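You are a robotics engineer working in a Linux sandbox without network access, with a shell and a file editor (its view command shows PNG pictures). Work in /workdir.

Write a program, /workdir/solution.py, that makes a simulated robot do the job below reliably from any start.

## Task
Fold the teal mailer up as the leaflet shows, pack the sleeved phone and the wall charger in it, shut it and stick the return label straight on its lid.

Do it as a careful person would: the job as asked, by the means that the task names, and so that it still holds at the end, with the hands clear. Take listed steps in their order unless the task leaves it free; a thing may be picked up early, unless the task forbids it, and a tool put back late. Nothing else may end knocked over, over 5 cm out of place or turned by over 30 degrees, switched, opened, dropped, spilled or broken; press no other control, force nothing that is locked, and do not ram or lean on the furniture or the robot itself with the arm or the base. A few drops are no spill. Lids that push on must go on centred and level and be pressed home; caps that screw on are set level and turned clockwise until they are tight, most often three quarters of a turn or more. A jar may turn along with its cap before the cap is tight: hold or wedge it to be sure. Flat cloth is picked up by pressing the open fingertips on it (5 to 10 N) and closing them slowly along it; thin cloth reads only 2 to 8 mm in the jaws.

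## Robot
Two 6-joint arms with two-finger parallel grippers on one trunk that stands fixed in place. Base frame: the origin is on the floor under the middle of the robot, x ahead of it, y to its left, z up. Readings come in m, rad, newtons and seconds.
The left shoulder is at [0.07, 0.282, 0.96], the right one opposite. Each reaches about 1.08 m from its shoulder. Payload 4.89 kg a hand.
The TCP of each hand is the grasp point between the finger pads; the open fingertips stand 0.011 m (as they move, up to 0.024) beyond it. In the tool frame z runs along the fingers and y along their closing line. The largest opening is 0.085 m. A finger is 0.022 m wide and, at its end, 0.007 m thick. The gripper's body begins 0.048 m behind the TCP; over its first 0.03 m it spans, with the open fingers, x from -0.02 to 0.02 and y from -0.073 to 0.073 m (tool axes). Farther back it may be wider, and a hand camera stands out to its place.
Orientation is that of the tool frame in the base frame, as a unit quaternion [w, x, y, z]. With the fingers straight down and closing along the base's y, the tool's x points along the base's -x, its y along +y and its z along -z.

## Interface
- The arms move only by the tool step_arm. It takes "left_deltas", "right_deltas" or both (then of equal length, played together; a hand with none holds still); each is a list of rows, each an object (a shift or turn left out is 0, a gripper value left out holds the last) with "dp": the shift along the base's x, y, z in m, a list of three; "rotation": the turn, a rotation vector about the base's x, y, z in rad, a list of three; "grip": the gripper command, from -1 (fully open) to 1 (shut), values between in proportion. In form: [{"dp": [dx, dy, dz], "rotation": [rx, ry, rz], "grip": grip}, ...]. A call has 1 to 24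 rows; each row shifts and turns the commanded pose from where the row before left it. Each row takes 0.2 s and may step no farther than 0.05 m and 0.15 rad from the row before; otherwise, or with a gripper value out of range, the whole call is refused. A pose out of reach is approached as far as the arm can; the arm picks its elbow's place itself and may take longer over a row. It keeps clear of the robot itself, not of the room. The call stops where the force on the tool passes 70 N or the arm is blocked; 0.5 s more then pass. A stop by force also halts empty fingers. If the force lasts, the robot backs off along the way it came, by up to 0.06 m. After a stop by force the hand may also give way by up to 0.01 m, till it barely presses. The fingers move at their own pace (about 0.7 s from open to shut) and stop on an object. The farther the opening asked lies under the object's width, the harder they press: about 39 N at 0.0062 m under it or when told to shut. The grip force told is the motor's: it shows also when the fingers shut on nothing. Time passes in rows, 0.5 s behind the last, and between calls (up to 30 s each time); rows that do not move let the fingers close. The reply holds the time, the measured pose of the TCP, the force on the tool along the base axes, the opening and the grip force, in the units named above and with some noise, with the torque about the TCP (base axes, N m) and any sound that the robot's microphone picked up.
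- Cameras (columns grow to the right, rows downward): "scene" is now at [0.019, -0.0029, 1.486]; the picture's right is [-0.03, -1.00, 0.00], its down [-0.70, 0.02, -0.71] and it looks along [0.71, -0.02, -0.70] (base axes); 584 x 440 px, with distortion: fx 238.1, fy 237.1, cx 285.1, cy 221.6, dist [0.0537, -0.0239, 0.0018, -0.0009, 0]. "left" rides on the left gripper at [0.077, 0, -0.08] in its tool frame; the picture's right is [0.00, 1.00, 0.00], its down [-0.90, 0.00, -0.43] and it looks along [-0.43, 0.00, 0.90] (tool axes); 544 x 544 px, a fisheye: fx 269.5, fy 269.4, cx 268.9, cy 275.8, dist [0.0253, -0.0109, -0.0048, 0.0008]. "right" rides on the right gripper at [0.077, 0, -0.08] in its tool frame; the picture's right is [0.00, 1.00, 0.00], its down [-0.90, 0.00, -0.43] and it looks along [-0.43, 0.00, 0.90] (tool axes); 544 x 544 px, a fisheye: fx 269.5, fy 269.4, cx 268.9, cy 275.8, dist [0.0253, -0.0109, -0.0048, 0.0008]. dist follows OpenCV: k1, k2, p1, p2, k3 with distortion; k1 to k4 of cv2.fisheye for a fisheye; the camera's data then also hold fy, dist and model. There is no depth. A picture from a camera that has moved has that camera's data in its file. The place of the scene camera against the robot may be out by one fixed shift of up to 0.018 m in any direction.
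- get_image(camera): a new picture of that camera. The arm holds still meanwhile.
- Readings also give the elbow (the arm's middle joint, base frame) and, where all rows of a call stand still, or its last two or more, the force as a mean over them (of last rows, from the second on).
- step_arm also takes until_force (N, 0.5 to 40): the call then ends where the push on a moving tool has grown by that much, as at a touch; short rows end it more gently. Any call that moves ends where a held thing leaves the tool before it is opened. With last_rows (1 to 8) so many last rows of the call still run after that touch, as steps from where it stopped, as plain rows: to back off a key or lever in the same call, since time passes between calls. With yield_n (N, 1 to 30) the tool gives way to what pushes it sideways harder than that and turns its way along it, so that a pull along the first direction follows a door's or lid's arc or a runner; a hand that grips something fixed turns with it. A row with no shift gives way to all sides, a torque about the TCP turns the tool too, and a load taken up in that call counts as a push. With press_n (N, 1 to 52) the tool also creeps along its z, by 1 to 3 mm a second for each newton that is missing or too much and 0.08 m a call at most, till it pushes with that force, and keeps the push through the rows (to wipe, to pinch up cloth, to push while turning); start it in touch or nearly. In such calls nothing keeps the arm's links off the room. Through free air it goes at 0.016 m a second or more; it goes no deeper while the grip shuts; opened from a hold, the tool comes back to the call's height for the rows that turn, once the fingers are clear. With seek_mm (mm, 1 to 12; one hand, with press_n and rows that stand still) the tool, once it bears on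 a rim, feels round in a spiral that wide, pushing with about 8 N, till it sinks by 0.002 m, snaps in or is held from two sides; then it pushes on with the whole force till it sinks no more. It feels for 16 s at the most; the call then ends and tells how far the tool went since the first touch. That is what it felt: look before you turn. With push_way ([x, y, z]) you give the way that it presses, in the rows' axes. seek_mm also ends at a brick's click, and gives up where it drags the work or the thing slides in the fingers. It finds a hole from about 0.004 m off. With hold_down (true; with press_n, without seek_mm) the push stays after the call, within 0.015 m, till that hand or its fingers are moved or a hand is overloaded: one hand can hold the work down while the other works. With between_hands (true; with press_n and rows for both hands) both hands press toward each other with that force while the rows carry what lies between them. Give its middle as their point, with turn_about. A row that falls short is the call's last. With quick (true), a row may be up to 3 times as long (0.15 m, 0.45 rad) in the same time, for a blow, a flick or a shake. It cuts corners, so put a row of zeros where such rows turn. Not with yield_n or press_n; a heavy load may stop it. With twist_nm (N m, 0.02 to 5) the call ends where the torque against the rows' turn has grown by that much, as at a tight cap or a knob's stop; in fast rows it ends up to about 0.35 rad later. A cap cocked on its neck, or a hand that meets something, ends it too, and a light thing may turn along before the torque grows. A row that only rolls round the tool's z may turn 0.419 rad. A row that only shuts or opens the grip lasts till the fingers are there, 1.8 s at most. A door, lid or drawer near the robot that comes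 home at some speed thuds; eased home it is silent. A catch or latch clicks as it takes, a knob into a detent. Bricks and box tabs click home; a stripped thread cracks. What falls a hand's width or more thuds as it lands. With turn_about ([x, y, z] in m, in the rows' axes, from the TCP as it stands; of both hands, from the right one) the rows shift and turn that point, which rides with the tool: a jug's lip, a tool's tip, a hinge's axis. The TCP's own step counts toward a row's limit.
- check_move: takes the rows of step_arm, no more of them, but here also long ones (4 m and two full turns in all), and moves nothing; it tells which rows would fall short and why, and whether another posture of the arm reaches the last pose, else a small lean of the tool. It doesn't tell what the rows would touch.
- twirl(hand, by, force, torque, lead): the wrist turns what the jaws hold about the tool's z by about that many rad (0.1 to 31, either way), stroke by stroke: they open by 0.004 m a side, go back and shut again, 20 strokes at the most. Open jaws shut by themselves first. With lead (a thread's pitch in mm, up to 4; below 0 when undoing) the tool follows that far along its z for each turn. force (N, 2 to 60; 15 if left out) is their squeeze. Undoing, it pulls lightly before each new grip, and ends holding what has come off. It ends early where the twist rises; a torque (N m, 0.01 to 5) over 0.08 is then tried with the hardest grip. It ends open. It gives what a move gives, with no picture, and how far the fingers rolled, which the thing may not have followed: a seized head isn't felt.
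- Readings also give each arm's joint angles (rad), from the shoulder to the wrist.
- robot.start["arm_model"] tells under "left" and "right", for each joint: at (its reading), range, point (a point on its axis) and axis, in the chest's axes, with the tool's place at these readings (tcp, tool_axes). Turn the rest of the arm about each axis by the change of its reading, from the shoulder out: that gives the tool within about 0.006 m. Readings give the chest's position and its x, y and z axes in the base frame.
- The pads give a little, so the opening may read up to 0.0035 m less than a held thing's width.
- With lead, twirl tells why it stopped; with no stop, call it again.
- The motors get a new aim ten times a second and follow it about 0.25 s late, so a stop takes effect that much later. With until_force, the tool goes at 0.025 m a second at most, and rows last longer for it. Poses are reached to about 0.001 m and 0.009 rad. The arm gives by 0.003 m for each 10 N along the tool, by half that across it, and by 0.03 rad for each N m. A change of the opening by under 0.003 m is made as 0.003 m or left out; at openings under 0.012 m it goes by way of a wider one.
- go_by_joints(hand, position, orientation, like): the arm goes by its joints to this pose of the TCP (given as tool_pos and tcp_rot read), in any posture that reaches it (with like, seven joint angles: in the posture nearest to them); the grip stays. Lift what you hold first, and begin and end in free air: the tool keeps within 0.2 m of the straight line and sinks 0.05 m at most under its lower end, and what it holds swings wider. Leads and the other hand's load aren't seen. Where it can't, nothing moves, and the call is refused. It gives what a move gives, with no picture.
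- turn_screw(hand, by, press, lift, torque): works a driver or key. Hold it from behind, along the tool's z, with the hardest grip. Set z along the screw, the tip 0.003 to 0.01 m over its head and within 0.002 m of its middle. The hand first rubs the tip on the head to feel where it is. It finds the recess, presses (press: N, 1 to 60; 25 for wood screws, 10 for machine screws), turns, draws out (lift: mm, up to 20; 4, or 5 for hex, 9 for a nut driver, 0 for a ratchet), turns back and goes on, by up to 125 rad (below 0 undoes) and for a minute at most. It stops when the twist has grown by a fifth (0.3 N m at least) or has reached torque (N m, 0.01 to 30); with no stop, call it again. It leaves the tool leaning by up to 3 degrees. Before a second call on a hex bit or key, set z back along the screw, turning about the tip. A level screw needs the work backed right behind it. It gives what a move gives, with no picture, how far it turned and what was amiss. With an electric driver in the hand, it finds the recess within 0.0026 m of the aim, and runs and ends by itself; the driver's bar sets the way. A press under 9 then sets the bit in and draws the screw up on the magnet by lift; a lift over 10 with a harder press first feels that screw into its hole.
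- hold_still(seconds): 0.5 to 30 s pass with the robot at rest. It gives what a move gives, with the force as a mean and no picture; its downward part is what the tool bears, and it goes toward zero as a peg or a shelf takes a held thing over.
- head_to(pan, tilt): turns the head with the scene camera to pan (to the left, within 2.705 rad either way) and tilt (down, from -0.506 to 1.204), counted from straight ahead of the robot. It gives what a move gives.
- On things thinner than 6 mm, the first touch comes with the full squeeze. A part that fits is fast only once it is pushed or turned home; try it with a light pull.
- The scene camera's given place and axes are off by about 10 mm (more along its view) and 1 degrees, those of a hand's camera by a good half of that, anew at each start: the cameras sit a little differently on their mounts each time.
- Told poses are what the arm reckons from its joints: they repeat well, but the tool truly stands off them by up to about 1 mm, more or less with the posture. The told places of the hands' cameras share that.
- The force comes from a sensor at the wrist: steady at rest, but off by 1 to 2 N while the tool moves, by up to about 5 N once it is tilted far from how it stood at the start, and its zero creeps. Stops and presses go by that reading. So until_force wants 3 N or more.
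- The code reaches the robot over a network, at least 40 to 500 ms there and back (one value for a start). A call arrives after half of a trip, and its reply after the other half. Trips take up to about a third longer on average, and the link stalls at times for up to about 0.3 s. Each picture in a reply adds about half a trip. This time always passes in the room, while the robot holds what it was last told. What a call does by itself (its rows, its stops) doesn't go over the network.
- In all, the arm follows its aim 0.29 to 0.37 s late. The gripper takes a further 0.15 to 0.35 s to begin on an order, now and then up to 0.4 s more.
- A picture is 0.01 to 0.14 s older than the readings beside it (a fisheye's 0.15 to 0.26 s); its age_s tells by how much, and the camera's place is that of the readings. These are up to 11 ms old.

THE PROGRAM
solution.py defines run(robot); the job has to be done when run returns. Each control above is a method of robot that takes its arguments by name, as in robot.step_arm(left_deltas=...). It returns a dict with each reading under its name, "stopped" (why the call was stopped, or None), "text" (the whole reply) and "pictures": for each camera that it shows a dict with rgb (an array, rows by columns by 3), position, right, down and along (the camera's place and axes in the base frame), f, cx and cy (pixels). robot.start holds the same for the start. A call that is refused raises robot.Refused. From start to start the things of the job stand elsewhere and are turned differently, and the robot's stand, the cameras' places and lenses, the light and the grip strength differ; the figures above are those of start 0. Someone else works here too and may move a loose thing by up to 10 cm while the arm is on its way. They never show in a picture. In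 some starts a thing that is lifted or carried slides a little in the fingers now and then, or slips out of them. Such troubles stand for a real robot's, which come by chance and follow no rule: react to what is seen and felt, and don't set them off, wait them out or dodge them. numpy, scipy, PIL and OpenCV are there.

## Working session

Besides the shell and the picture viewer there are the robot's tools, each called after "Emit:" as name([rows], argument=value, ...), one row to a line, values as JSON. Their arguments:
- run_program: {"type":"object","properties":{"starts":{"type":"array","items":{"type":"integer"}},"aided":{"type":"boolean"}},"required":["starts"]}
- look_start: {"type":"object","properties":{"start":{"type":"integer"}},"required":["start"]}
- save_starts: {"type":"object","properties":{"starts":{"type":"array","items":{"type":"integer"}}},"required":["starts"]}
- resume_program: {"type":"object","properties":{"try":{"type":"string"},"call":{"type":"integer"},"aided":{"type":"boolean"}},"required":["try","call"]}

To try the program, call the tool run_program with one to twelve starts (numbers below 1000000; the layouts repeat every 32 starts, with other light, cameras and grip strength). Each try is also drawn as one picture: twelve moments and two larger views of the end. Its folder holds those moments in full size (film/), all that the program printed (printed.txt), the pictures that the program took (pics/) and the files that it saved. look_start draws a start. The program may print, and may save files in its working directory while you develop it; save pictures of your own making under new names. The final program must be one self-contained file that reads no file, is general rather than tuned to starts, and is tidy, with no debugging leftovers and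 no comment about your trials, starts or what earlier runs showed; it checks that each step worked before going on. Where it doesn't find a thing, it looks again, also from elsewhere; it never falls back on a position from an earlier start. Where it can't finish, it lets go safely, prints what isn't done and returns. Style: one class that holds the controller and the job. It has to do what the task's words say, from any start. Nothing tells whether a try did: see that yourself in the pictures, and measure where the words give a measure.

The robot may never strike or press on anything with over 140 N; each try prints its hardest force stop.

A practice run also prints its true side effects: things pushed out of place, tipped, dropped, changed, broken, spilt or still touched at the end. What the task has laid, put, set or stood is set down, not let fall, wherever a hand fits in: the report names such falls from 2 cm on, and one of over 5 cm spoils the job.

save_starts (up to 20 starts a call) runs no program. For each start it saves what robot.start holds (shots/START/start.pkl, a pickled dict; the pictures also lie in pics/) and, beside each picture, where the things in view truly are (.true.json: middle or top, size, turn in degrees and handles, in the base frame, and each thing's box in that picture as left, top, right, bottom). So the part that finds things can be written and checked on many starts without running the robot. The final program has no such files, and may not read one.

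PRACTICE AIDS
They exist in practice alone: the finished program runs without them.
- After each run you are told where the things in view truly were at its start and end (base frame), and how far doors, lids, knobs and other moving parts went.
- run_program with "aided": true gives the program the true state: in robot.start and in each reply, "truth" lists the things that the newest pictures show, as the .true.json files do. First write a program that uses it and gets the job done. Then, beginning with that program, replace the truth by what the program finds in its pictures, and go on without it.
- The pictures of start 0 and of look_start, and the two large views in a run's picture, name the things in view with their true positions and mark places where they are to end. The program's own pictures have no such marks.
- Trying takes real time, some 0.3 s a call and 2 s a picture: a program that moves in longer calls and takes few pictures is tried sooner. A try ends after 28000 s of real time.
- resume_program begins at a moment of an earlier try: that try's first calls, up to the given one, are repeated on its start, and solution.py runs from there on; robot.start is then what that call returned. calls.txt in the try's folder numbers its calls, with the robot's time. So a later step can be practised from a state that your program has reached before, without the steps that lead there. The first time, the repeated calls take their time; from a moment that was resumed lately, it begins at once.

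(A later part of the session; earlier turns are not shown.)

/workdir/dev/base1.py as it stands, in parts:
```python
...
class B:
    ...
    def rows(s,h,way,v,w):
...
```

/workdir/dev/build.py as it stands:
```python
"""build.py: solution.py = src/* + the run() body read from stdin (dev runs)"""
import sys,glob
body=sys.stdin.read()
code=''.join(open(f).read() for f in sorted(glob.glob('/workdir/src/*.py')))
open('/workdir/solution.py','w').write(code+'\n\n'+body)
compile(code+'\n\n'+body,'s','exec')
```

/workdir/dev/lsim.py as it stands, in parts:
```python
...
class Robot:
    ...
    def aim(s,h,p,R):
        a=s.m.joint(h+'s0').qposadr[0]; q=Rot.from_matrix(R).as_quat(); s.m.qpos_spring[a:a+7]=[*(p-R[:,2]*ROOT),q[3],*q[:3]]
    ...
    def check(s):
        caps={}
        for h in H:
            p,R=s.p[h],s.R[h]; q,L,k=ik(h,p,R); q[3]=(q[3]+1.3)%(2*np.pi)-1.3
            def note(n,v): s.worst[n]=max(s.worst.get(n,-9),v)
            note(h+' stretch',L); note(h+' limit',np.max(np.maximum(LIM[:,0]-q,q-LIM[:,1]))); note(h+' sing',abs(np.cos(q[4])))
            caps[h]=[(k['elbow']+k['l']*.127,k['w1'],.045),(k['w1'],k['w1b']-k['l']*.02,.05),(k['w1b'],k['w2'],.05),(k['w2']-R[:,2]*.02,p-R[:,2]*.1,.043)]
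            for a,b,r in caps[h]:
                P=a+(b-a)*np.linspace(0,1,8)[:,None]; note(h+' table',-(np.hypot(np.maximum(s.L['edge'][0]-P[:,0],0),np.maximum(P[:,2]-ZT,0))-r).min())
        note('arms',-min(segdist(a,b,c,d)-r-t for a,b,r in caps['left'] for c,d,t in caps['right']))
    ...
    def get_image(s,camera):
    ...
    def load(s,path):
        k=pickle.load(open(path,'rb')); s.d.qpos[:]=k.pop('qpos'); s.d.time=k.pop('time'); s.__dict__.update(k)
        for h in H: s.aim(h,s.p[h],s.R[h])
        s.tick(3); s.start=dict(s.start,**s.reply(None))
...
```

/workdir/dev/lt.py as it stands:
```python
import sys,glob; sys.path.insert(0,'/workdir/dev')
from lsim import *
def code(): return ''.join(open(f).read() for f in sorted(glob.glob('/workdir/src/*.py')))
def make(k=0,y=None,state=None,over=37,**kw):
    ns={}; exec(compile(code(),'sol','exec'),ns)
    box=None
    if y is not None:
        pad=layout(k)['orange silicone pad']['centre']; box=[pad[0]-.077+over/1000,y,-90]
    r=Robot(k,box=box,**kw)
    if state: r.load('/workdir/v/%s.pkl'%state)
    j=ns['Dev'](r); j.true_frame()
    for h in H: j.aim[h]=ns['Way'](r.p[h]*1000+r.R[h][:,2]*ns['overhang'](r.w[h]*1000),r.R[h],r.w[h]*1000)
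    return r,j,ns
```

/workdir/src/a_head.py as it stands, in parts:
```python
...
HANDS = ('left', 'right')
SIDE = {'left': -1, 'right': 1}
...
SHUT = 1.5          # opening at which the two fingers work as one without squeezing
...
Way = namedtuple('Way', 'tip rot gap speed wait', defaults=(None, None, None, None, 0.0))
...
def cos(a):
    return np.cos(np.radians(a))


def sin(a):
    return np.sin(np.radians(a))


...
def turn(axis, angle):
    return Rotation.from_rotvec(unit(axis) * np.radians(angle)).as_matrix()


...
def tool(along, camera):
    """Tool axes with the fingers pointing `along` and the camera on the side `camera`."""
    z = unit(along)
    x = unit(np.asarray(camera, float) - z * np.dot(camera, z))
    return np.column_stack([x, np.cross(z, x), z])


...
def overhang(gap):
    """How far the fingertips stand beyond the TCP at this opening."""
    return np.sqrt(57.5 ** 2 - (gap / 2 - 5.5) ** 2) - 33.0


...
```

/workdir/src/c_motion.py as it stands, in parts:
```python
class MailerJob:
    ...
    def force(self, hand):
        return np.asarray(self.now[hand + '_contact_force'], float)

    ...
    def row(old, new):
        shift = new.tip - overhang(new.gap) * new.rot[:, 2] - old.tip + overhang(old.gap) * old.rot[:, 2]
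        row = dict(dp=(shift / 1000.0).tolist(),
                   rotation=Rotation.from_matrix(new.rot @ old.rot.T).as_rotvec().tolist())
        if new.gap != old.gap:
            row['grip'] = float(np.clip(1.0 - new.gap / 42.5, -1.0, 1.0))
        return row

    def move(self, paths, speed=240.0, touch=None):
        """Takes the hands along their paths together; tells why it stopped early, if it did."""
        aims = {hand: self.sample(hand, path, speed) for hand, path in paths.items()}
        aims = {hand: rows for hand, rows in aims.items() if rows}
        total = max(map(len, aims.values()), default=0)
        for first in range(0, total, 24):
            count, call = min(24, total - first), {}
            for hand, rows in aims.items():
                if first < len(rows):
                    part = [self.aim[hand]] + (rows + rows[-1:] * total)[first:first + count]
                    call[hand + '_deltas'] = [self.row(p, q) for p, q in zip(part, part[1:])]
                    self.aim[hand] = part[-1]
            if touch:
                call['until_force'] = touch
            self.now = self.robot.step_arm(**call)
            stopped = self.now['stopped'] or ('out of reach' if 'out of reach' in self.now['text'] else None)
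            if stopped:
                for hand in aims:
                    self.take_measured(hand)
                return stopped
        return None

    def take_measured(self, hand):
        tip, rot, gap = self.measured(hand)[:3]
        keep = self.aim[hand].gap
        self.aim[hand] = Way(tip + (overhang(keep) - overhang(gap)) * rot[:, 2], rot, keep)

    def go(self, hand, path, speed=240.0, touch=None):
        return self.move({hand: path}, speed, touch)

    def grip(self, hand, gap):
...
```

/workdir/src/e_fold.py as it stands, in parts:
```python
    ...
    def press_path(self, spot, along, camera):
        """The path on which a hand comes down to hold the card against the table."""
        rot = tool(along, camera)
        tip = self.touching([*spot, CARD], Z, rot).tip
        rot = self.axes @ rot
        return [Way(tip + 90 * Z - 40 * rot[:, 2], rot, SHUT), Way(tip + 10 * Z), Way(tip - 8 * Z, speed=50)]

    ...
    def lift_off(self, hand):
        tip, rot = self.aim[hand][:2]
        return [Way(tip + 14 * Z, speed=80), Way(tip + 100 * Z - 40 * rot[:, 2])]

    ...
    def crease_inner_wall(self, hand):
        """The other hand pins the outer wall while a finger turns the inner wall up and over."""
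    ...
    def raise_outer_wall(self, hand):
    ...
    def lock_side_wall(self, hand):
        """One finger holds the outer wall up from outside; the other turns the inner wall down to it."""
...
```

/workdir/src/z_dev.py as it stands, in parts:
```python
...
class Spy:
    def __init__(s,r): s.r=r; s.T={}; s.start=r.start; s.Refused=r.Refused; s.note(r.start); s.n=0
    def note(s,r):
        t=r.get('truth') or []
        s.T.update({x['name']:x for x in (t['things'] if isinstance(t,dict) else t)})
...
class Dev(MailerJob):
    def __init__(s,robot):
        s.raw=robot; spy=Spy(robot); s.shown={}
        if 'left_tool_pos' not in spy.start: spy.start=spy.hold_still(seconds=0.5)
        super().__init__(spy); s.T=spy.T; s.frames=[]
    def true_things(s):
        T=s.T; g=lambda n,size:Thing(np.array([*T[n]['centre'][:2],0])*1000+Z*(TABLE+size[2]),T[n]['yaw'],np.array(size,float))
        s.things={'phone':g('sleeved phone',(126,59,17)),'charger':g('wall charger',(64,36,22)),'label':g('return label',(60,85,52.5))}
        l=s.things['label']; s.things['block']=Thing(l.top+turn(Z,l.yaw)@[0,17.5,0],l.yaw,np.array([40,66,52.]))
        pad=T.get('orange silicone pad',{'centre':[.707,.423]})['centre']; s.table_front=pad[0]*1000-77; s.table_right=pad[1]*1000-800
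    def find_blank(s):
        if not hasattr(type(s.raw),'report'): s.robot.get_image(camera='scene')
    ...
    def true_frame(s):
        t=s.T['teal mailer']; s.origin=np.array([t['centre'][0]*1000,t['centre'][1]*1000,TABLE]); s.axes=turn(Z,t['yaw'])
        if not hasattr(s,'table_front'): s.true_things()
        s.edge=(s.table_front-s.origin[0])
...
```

View /workdir/runs/024_start15/film.png

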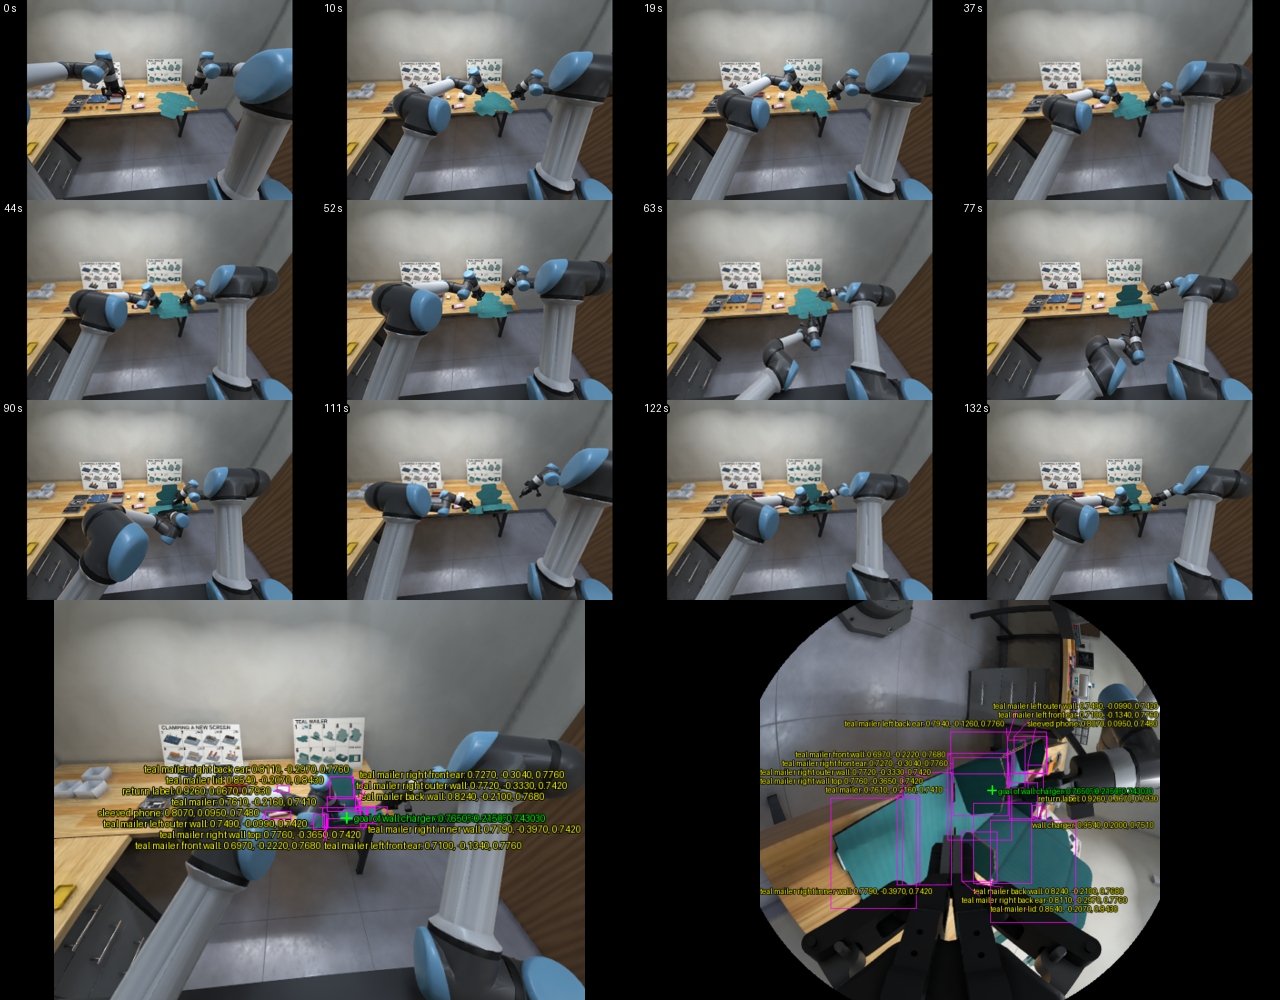

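```bash
cd /workdir; python3 - <<'EOF'
import pickle,numpy as np
for k in (0,2,9,15,20):
    d=pickle.load(open(f'shots/{k}/start.pkl','rb')); print(k,d['chest position'],d['head pan, tilt'],d['left_tool_pos'],d['right_tool_pos'])
EOF
python3 dev/build.py <<'EOF'
def run(robot):
    import re
    j=Dev(robot); j.true_frame()
    def probe(hand,name,rot,y,z):
        last=j.aim[hand]; rows=[]
        mid=Way(np.array([660,y*0.5-SIDE[hand]*100,900.]),tool(rot[:,2]-Z,rot[:,0]),last.gap)
        for w in [mid]+[Way(np.array([x,y,z],float),rot,last.gap) for x in range(660,360,-15)]:
            rows.append(j.row(last,w)); last=w
        t=robot.check_move(**{hand+'_deltas':rows})['text']
        m=re.search(r'row (\d+)[^\n]*',t)
        if not m: print(hand,name,y,z,'ok'); return
        n=int(m.group(1)); x=660-15*(n-2); w=np.array([x,y,z])-253*rot[:,2]
        print(hand,name,y,z,'x',x,'wrist',w,m.group(0)[:90])
    for y in (-60,-120,-180):
        probe('left','level',tool(X,Y),y,740)
        probe('left','p41',tool([cos(41),0,-sin(41)],-X),y,718)
        probe('left','p33',tool([cos(33),0,-sin(33)],-X),y,750)
        probe('left','p41y25',turn(Z,-25)@tool([cos(41),0,-sin(41)],-X),y,718)
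        probe('left','p55',tool([cos(55),0,-sin(55)],-X),y,718)
        probe('right','p41',tool([cos(41),0,-sin(41)],-X),y-50,718)
        probe('right','p41y25',turn(Z,25)@tool([cos(41),0,-sin(41)],-X),y-50,718)
        probe('left','side',tool([.62,-.45,-.64],[-.8,.6,0]),y+200,716)
        probe('right','side',tool([.62,.45,-.64],[-.8,-.6,0]),y-200,716)
EOF
```

```text
0 [0.0001, -0.0001, 0.96] [-0.028, 0.782] [0.6411, 0.3261, 1.0557] [0.6073, -0.2699, 1.0294]
2 [0.0, 0.0001, 0.9603] [-0.248, 0.649] [0.6654, 0.1883, 0.9752] [0.6874, -0.3652, 1.0298]
9 [0.0001, 0.0001, 0.96] [-0.049, 0.707] [0.6306, 0.1995, 0.9736] [0.6032, -0.377, 1.012]
15 [-0.0, 0.0001, 0.9599] [-0.068, 0.703] [0.6239, 0.2094, 1.0009] [0.6855, -0.3735, 0.9726]
20 [0.0001, 0.0, 0.9601] [-0.112, 0.735] [0.6555, 0.2793, 1.0454] [0.5298, -0.3124, 1.0085]
```

Emit:
run_program(starts=[2], aided=true)

```text
start 2: the program ran to its end; ended at 1 s after 27 calls; force stops 0; side effects: none; picture: runs/025_start2/film.png
truly, at the start (base frame, m): teal mailer middle [0.666, -0.273, 0.741], turned -97.0 degrees; sleeved phone middle [0.918, 0.081, 0.748], turned -174.0 degrees; teal mailer inside top [0.67, -0.274, 0.743], turned -97.0 degrees; wall charger middle [0.864, -0.115, 0.751], turned -73.0 degrees; return label middle [0.833, -0.007, 0.793], turned -101.0 degrees; orange silicone pad middle [0.657, 0.223, 0.753], turned -90.0 degrees; pressure plate middle [0.745, 0.223, 0.755], turned -90.0 degrees; grey press parts mat middle [0.761, 0.223, 0.745], turned -90.0 degrees; brass thumb nut middle [0.667, 0.324, 0.748], turned -90.0 degrees; red clamp bar middle [0.825, 0.223, 0.755], turned -90.0 degrees; teal mailer right outer wall middle [0.652, -0.39, 0.741],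 turned to -0.0 degrees (shut 90.0, open 0.0); teal mailer right back ear middle [0.733, -0.39, 0.741], turned to 0.0 degrees (shut 90.0, open 0.0); brass thumb nut middle [0.667, 0.378, 0.748], turned -90.0 degrees; teal mailer right wall top middle [0.649, -0.422, 0.741], turned to 0.0 degrees (shut 90.0, open 0.0); teal mailer right inner wall middle [0.645, -0.454, 0.741], turned to 0.0 degrees (shut 90.0, open 0.0); teal mailer back wall middle [0.747, -0.283, 0.741], turned to -0.0 degrees (shut 90.0, open 0.0)
truly, at the end (base frame, m): teal mailer middle [0.666, -0.273, 0.741], turned -97.0 degrees; sleeved phone middle [0.918, 0.081, 0.748], turned -174.0 degrees; teal mailer inside top [0.67, -0.274, 0.743], turned -97.0 degrees; wall charger middle [0.864, -0.115, 0.751], turned -73.0 degrees; return label middle [0.833, -0.007, 0.793], turned -101.0 degrees; orange silicone pad middle [0.657, 0.223, 0.753], turned -90.0 degrees; pressure plate middle [0.745, 0.223, 0.755], turned -90.0 degrees; grey press parts mat middle [0.761, 0.223, 0.745], turned -90.0 degrees; brass thumb nut middle [0.667, 0.324, 0.748], turned -90.0 degrees; red clamp bar middle [0.825, 0.223, 0.755], turned -90.0 degrees; teal mailer right outer wall middle [0.652, -0.39, 0.741], turned to -0.0 degrees (shut 90.0, open 0.0); teal mailer right back ear middle [0.733, -0.39, 0.741], turned to 0.0 degrees (shut 90.0, open 0.0); brass thumb nut middle [0.667, 0.378, 0.748], turned -90.0 degrees; teal mailer right wall top middle [0.649, -0.422, 0.741], turned to 0.0 degrees (shut 90.0, open 0.0); teal mailer right inner wall middle [0.645, -0.454, 0.741], turned to 0.0 degrees (shut 90.0, open 0.0); teal mailer back wall middle [0.747, -0.283, 0.741], turned to -0.0 degrees (shut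 90.0, open 0.0)
truly, parts that move: teal mailer right outer wall turns from 90 (shut) to 0 (open) degrees: -0 at the start, -0 to -0 on the way, -0 at the end; teal mailer right back ear turns from 90 (shut) to 0 (open) degrees: 0 at the start, 0 to 0 on the way, 0 at the end; teal mailer right wall top turns from 90 (shut) to 0 (open) degrees: 0 at the start, 0 to 0 on the way, 0 at the end; teal mailer right inner wall turns from 90 (shut) to 0 (open) degrees: 0 at the start, 0 to 0 on the way, 0 at the end; teal mailer back wall turns from 90 (shut) to 0 (open) degrees: -0 at the start, -0 to -0 on the way, -0 at the end
nd 
right side -260 716 x 495 wrist [ 337.9 -374.   878.2] row 13, 14, 15, 16, 17, 18, 19, 20, 21 (row 13: the arm would meet the robot's body; short
left level -120 740 x 465 wrist [ 212. -120.  740.] row 15, 16, 17, 18, 19, 20, 21 (row 15: the arm would meet the robot's body; short by 0.00
left p41 -120 718 x 435 wrist [ 244.1 -120.   884. ] row 17, 18, 19, 20, 21 (row 17: the arm would meet the robot's body; short by 0.014 m and 
left p33 -120 750 x 450 wrist [ 237.8 -120.   887.8] row 16, 17, 18, 19, 20, 21 (row 16: the arm would meet the robot's body; short by 0.018 m 
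left p41y25 -120 718 x 420 wrist [246.9 -39.3 884. ] row 18, 19, 20, 21 (row 18: the arm would meet the robot's body; short by 0.013 m and 0.0 
left p55 -120 718 ok
right p41 -170 718 x 465 wrist [ 274.1 -170.   884. ] row 15, 16, 17, 18, 19, 20, 21 (row 15: the arm would meet the robot's body; short by 0.01
right p41y25 -170 718 x 450 wrist [ 276.9 -250.7  884. ] row 16, 17, 18, 19, 20, 21 (row 16: the arm would meet the robot's body; short by 0.013 m 
left side 80 716 x 435 wrist [277.9 194.  878.2] row 17, 18, 19, 20, 21 (row 17: the arm would meet the robot's body; short by 0.006 m and 
right side -320 716 x 510 wrist [ 352.9 -434.   878.2] row 12, 13, 14, 15, 16, 17, 18, 19, 20, 21 (row 12: the arm would meet the robot's body; s
left level -180 740 x 465 wrist [ 212. -180.  740.] row 15, 16, 17, 18, 19, 20, 21 (row 15: the arm would meet the robot's body; short by 0.00
left p41 -180 718 x 435 wrist [ 244.1 -180.   884. ] row 17, 18, 19, 20, 21 (row 17: the arm would meet the robot's body; short by 0.008 m and 
left p33 -180 750 x 450 wrist [ 237.8 -180.   887.8] row 16, 17, 18, 19, 20, 21 (row 16: the arm would meet the robot's body; short by 0.015 m 
left p41y25 -180 718 x 420 wrist [246.9 -99.3 884. ] row 18, 19, 20, 21 (row 18: the arm would meet the robot's body; short by 0.008 m and 0.0 
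left p55 -180 718 ok
right p41 -230 718 x 465 wrist [ 274.1 -230.   884. ] row 15, 16, 17, 18, 19, 20, 21 (row 15: the arm would meet the robot's body; short by 0.01
right p41y25 -230 718 x 480 wrist [ 306.9 -310.7  884. ] row 14, 15, 16, 17, 18, 19, 20, 21 (row 14: the arm would meet the robot's body; short by 
left side 20 716 x 420 wrist [262.9 134.  878.2] row 18, 19, 20, 21 (row 18: the arm would meet the robot's body; short by 0.011 m and 0.0 
right side -380 716 x 510 wrist [ 352.9 -494.   878.2] row 12, 13, 14, 15, 16, 17, 18, 19, 20, 21 (row 12: the arm would meet the robot's body; s
```

```bash
cd /workdir; head -10 runs/025_start2/printed.txt | cut -c1-90; python3 - <<'EOF'
import sys; sys.path.insert(0,'dev')
from lt import *
ns={}; exec(code(),ns); globals().update({k:ns[k] for k in('tool','turn','cos','sin','X','Y','Z')})
np.set_printoptions(precision=3,suppress=True)
def f(h,rot,x,y,z):
    p=(np.array([x+7,y,z])-11*rot[:,2])/1000; q,L,k=ik(h,p,rot); print(h,x,y,'q',q,'elbow',k['elbow'],'w1',k['w1'],k['w1b'],'w2',k['w2'])
p41=tool([cos(41),0,-sin(41)],-X)
f('left',tool(X,Y),465,-120,740); f('left',tool(X,Y),465,-180,740)
f('left',p41,435,-120,718); f('left',p41,435,-180,718); f('left',turn(Z,-25)@p41,420,-120,718)
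f('right',p41,465,-170,718); f('right',p41,465,-230,718); f('right',turn(Z,25)@p41,480,-230,718)
f('right',tool([.62,.45,-.64],[-.8,-.6,0]),495,-260,716); f('right',tool([.62,.45,-.64],[-.8,-.6,0]),510,-380,716)
f('left',tool([.62,-.45,-.64],[-.8,.6,0]),435,80,716)
EOF
```

```text
left level -60 740 x 465 wrist [212. -60. 740.] row 15, 16, 17, 18, 19, 20, 21 (row 15: th
left p41 -60 718 x 450 wrist [259.1 -60.  884. ] row 16, 17, 18, 19, 20, 21 (row 16: the a
left p33 -60 750 x 465 wrist [252.8 -60.  887.8] row 15, 16, 17, 18, 19, 20, 21 (row 15: t
left p41y25 -60 718 x 435 wrist [261.9  20.7 884. ] row 17, 18, 19, 20, 21 (row 17: the ar
left p55 -60 718 ok
right p41 -110 718 x 465 wrist [ 274.1 -110.   884. ] row 15, 16, 17, 18, 19, 20, 21 (row 
right p41y25 -110 718 x 450 wrist [ 276.9 -190.7  884. ] row 16, 17, 18, 19, 20, 21 (row 1
left side 140 716 x 435 wrist [277.9 254.  878.2] row 17, 18, 19, 20, 21 (row 17: the arm 
right side -260 716 x 495 wrist [ 337.9 -374.   878.2] row 13, 14, 15, 16, 17, 18, 19, 20,
left level -120 740 x 465 wrist [ 212. -120.  740.] row 15, 16, 17, 18, 19, 20, 21 (row 15
left 465 -120 q [ 1.044  1.449  1.368  4.388  2.615 -1.571] elbow [0.272 0.055 1.012] w1 [ 0.329 -0.056  0.64 ] [ 0.219 -0.12   0.64 ] w2 [ 0.219 -0.12   0.74 ]
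left 465 -180 q [ 1.094  1.507  1.152  4.23   2.665 -1.571] elbow [0.255 0.043 0.987] w1 [ 0.332 -0.122  0.64 ] [ 0.219 -0.18   0.64 ] w2 [ 0.219 -0.18   0.74 ]
left 435 -120 q [0.995 0.962 1.859 3.381 2.256 0.79 ] elbow [0.25  0.128 1.203] w1 [0.311 0.02  0.831] [ 0.205 -0.049  0.831] w2 [ 0.251 -0.12   0.884]
left 435 -180 q [1.048 1.006 1.688 3.215 2.284 0.85 ] elbow [0.239 0.109 1.188] w1 [ 0.318 -0.041  0.834] [ 0.208 -0.105  0.834] w2 [ 0.251 -0.18   0.884]
left 420 -120 q [0.899 0.972 2.017 3.789 1.914 0.316] elbow [0.278 0.145 1.2  ] w1 [0.31  0.094 0.812] [0.211 0.015 0.812] w2 [ 0.254 -0.039  0.884]
right 465 -170 q [0.434 1.018 2.449 4.274 1.893 0.295] elbow [ 0.388 -0.268  1.183] w1 [ 0.272 -0.314  0.812] [ 0.218 -0.199  0.812] w2 [ 0.281 -0.17   0.884]
right 465 -230 q [0.232 1.095 2.54  4.476 1.745 0.154] elbow [ 0.428 -0.333  1.155] w1 [ 0.245 -0.369  0.809] [ 0.216 -0.245  0.809] w2 [ 0.281 -0.23   0.884]
right 480 -230 q [-0.1    1.126  2.59   4.496  1.175 -0.371] elbow [ 0.442 -0.458  1.143] w1 [ 0.231 -0.43   0.814] [ 0.243 -0.304  0.814] w2 [ 0.314 -0.311  0.884]
right 495 -260 q [-0.323  1.091  2.597  4.295  0.896 -0.756] elbow [ 0.418 -0.54   1.156] w1 [ 0.227 -0.468  0.821] [ 0.267 -0.348  0.821] w2 [ 0.345 -0.374  0.878]
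right 510 -380 q [-0.691  0.955  2.619  3.865  0.733 -1.213] elbow [ 0.327 -0.641  1.205] w1 [ 0.205 -0.531  0.85 ] [ 0.286 -0.433  0.85 ] w2 [ 0.36  -0.494  0.878]
left 435 80 q [ 0.354  1.066  2.464  4.386  1.362 -0.203] elbow [0.409 0.291 1.166] w1 [0.267 0.336 0.803] [0.223 0.217 0.803] w2 [0.285 0.194 0.878]
```

```bash
cd /workdir
python3 - <<'EOF'
s=open('/workdir/dev/lsim.py').read()
s=s.replace("            caps[h]=[","            note(h+' trunk',.22-min(k['w1'][0],k['w1b'][0],k['w2'][0]))\n            caps[h]=[")
open('/workdir/dev/lsim.py','w').write(s)
s=open('/workdir/src/c_motion.py').read()
s=s.replace("""                return stopped
        return None
""","""                return stopped
        for hand in aims:
            if np.linalg.norm(self.force(hand)) < 3.0 and np.linalg.norm(self.lag(hand)) > 3.5:
                self.take_measured(hand)
        return None

    def lag(self, hand):
        \"\"\"How far the TCP stands short of its aim.\"\"\"
        tip, rot, gap = self.aim[hand][:3]
        return tip - overhang(gap) * rot[:, 2] - 1000.0 * np.asarray(self.now[hand + '_tool_pos'])
""")
s=s.replace("                self.take_measured(hand)\n        return None","                self.say('resync %s %s' % (hand, self.lag(hand)))\n                self.take_measured(hand)\n        return None")
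open('/workdir/src/c_motion.py','w').write(s)
s=open('/workdir/src/e_fold.py').read()
s=s.replace("Way(tip - 8 * Z, speed=50)","Way(tip - 12 * Z, speed=50)").replace("Way(tip + 14 * Z, speed=80)","Way(tip + 18 * Z, speed=80)")
open('/workdir/src/e_fold.py','w').write(s)
s=open('/workdir/src/z_dev.py').read()
s=s.replace("""        super().__init__(spy); s.T=spy.T; s.frames=[]
""","""        super().__init__(spy); s.T=spy.T; s.frames=[]
        for h in HANDS:
            if s.aim[h].gap<2: s.aim[h]=s.aim[h]._replace(gap=SHUT)
    def pics(s,*cs):
        if not hasattr(type(s.raw),'report'):
            for c in cs: s.robot.get_image(camera=c)
""")
open('/workdir/src/z_dev.py','w').write(s)
EOF
python3 dev/build.py <<'EOF'
def run(robot):
    j=Dev(robot); j.pics('scene'); j.true_frame(); j.table_front=730; j.true_frame()
    j.go('left',j.lift_off('left'))
    j.crease_inner_wall('right'); j.pics('right','left'); j.true_frame(); j.raise_outer_wall('right'); j.pics('right','left'); j.true_frame()
    say=j.say
    def s2(t): j.pics('right'); say(t)
    j.say=s2
    j.lock_side_wall('right'); j.pics('left')
EOF
tail -3 runs/024_start15/calls.txt
```

```text
61 130.1 s step_arm
62 131.8 s step_arm
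63 131.8 s get_image
```

Emit:
resume_program(try="024_start15", call=63, aided=true)

```text
start 15: the program ran to its end; ended at 165 s after 26 calls; force stops 3, the hardest at 87 N; side effects: rp box is still touched; picture: runs/026_start15/film.png
truly, at the start (base frame, m): teal mailer middle [0.889, -0.292, 0.741], turned 62.0 degrees; sleeved phone middle [0.807, 0.095, 0.748], turned 100.0 degrees; teal mailer inside top [0.885, -0.29, 0.743], turned 62.0 degrees; wall charger middle [0.954, 0.2, 0.751], turned -15.0 degrees; return label middle [0.926, 0.067, 0.793], turned -98.0 degrees; teal mailer left lid wing middle [0.7, -0.301, 0.741], turned to 0.0 degrees (shut 90.0, open 0.0); teal mailer left back ear middle [0.767, -0.349, 0.741], turned to 0.0 degrees (shut 90.0, open 0.0); teal mailer left inner wall middle [0.803, -0.451, 0.741], turned to 0.0 degrees (shut 90.0, open 0.0); teal mailer left wall top middle [0.818, -0.424, 0.741], turned to 0.0 degrees (shut 90.0, open 0.0); teal mailer left outer wall middle [0.833, -0.395, 0.741], turned to -0.0 degrees (shut 90.0, open 0.0); teal mailer lid middle [0.747, -0.215, 0.741], turned to -0.0 degrees (shut 90.0, open 0.0); teal mailer back wall middle [0.817, -0.253, 0.741], turned to -0.0 degrees (shut 90.0, open 0.0); teal mailer tuck flap middle [0.68, -0.179, 0.741], turned to -0.0 degrees (shut 90.0, open 0.0); teal mailer left front ear middle [0.908, -0.425, 0.741], turned to -0.0 degrees (shut 90.0, open 0.0); orange silicone pad middle [0.807, 0.323, 0.753], turned -90.0 degrees; teal mailer right lid wing middle [0.793, -0.128, 0.741], turned to 0.0 degrees (shut 90.0, open 0.0)
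truly, at the end (base frame, m): teal mailer middle [0.767, -0.215, 0.741], turned -77.0 degrees; sleeved phone middle [0.807, 0.095, 0.748], turned 100.0 degrees; teal mailer inside top [0.771, -0.214, 0.743], turned -77.0 degrees; return label middle [0.926, 0.067, 0.793], turned -98.0 degrees; teal mailer back wall middle [0.829, -0.201, 0.768], turned to 66.9 degrees (shut 90.0, open 0.0); teal mailer left back ear middle [0.789, -0.122, 0.776], turned to 86.2 degrees (shut 90.0, open 0.0); teal mailer left front ear middle [0.707, -0.14, 0.776], turned to 86.4 degrees (shut 90.0, open 0.0); teal mailer front wall middle [0.705, -0.229, 0.768], turned to 66.7 degrees (shut 90.0, open 0.0); teal mailer left outer wall middle [0.741, -0.101, 0.742], turned to 0.5 degrees (shut 90.0, open 0.0); teal mailer right front ear middle [0.744, -0.308, 0.776], turned to 88.5 degrees (shut 90.0, open 0.0); teal mailer lid middle [0.859, -0.195, 0.842], turned to 1.1 degrees (shut 90.0, open 0.0); teal mailer right back ear middle [0.827, -0.29, 0.776], turned to 87.6 degrees (shut 90.0, open 0.0); teal mailer left wall top middle [0.734, -0.069, 0.742], turned to 1.1 degrees (shut 90.0, open 0.0); teal mailer left lid wing middle [0.838, -0.099, 0.843], turned to 0.0 degrees (shut 90.0, open 0.0); teal mailer right lid wing middle [0.878, -0.291, 0.844], turned to 8.8 degrees (shut 90.0, open 0.0); teal mailer right outer wall middle [0.793, -0.33, 0.742], turned to 0.9 degrees (shut 90.0, open 0.0)
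truly, parts that move: teal mailer left lid wing turns from 90 (shut) to 0 (open) degrees: 0 at the start, 0 to 0.1 on the way, 0 at the end; teal mailer left back ear turns from 90 (shut) to 0 (open) degrees: 0 at the start, -1.3 to 156.3 on the way, 86.2 at the end; teal mailer left inner wall turns from 90 (shut) to 0 (open) degrees: 0 at the start, 0 to 0.5 on the way, 0.5 at the end; teal mailer left wall top turns from 90 (shut) to 0 (open) degrees: 0 at the start, -0.1 to 1.2 on the way, 1.1 at the end; teal mailer left outer wall turns from 90 (shut) to 0 (open) degrees: -0 at the start, -0 to 0.5 on the way, 0.5 at the end; teal mailer lid turns from 90 (shut) to 0 (open) degrees: -0 at the start, -0 to 20.2 on the way, 1.1 at the end; teal mailer back wall turns from 90 (shut) to 0 (open) degrees: -0 at the start, -0.3 to 135.7 on the way, 66.9 at the end; teal mailer tuck flap turns from 90 (shut) to 0 (open) degrees: -0 at the start, -0 to -0 on the way, 0 at the end
133.6 #2 resync left [ 0.6 -0.2  5.4]: B=67 lBE=86 lFE=86 F=67 rFE=91 rBE=88 Lid=1 rW=9 box(-0 -1 y0 t0) l(-37 5 136)F(1 1 1)w0 r(149 -26 49)F(0 -1 -1)w0
   >> left hand out of reach, approached as far as the arm can: row 17 (row 17: joint 3 at its end (1 is at the shoulder); short by 0.029 m and 0.0 rad)
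137.8 #3 held:  box(-0 -1 y0 t0) l(117 -1 87)F(1 0 1)w0 r(205 -75 -24)F(0 -1 0)w0
   >> stops so far: 1, the hardest at 87 N | stopped in row 7 (right hand): the force on the tool passed its limit at 87 N (the readings are from after the stop); the commanded pose is now the measured one
139.7 #4 over:  box(-0 -1 y0 t0) l(116 -0 87)F(2 1 1)w0 r(196 -66 -15)F(-1 -3 2)w0
   >> stops so far: 2, the hardest at 87 N | stopped in row 3 (right hand): the force on the tool passed its limit at 70 N (the readings are from after the stop); the commanded pose is now the measured one
140.8 #5 inner:  box(0 0 y0 t0) l(116 -1 88)F(1 1 2)w0 r(186 -52 7)F(-2 4 8)w0
   >> stops so far: 2, the hardest at 87 N
145.9 #8 held:  box(0 0 y0 t0) l(-22 18 7)F(-2 -2 16)w0 r(165 -88 -26)F(-1 0 1)w0
   >> stops so far: 3, the hardest at 87 N | stopped in row 10 (right hand): the force on the tool passed its limit at 86 N (the readings are from after the stop); the commanded pose is now the measured one
148.3 #9 over: rO=3 box(0 1 y0 t0) l(-22 19 7)F(1 -0 4)w0 r(134 -59 -9)F(-0 -8 4)w0
   >> stops so far: 3, the hardest at 87 N
150.2 #10 outer: rO=1 box(-0 6 y7 t0) l(-22 19 7)F(-0 1 4)w0 r(170 -29 48)F(-0 -1 0)w0
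   >> stops so far: 3, the hardest at 87 N
153.4 #14 straddle: lT=1 box(0 0 y0 t0) l(-20 15 7)F(1 0 5)w0 r(103 -2 67)F(1 0 1)w85
   >> stops so far: 3, the hardest at 87 N
155.0 #16 raised:  box(0 0 y0 t0) l(-20 15 7)F(1 -0 4)w0 r(67 -2 78)F(0 -0 0)w85
   >> stops so far: 3, the hardest at 87 N
157.9 #18 half:  box(0 0 y0 t0) l(-20 15 7)F(2 0 4)w0 r(68 -2 37)F(-0 -0 0)w43
   >> stops so far: 3, the hardest at 87 N
160.1 #20 down:  box(0 0 y0 t0) l(-20 15 7)F(1 0 4)w0 r(81 -2 17)F(-0 -0 1)w16
   >> stops so far: 3, the hardest at 87 N
162.3 #22 shut: rFE=90 box(0 0 y0 t0) l(-20 15 7)F(1 0 4)w0 r(86 -2 17)F(-1 -1 0)w5
   >> stops so far: 3, the hardest at 87 N
   >> stops so far: 3, the hardest at 87 N
164.9 #25 locked: rFE=88 box(0 0 y0 t0) l(-20 15 7)F(0 1 4)w0 r(87 -31 124)F(-0 -1 0)w30
```

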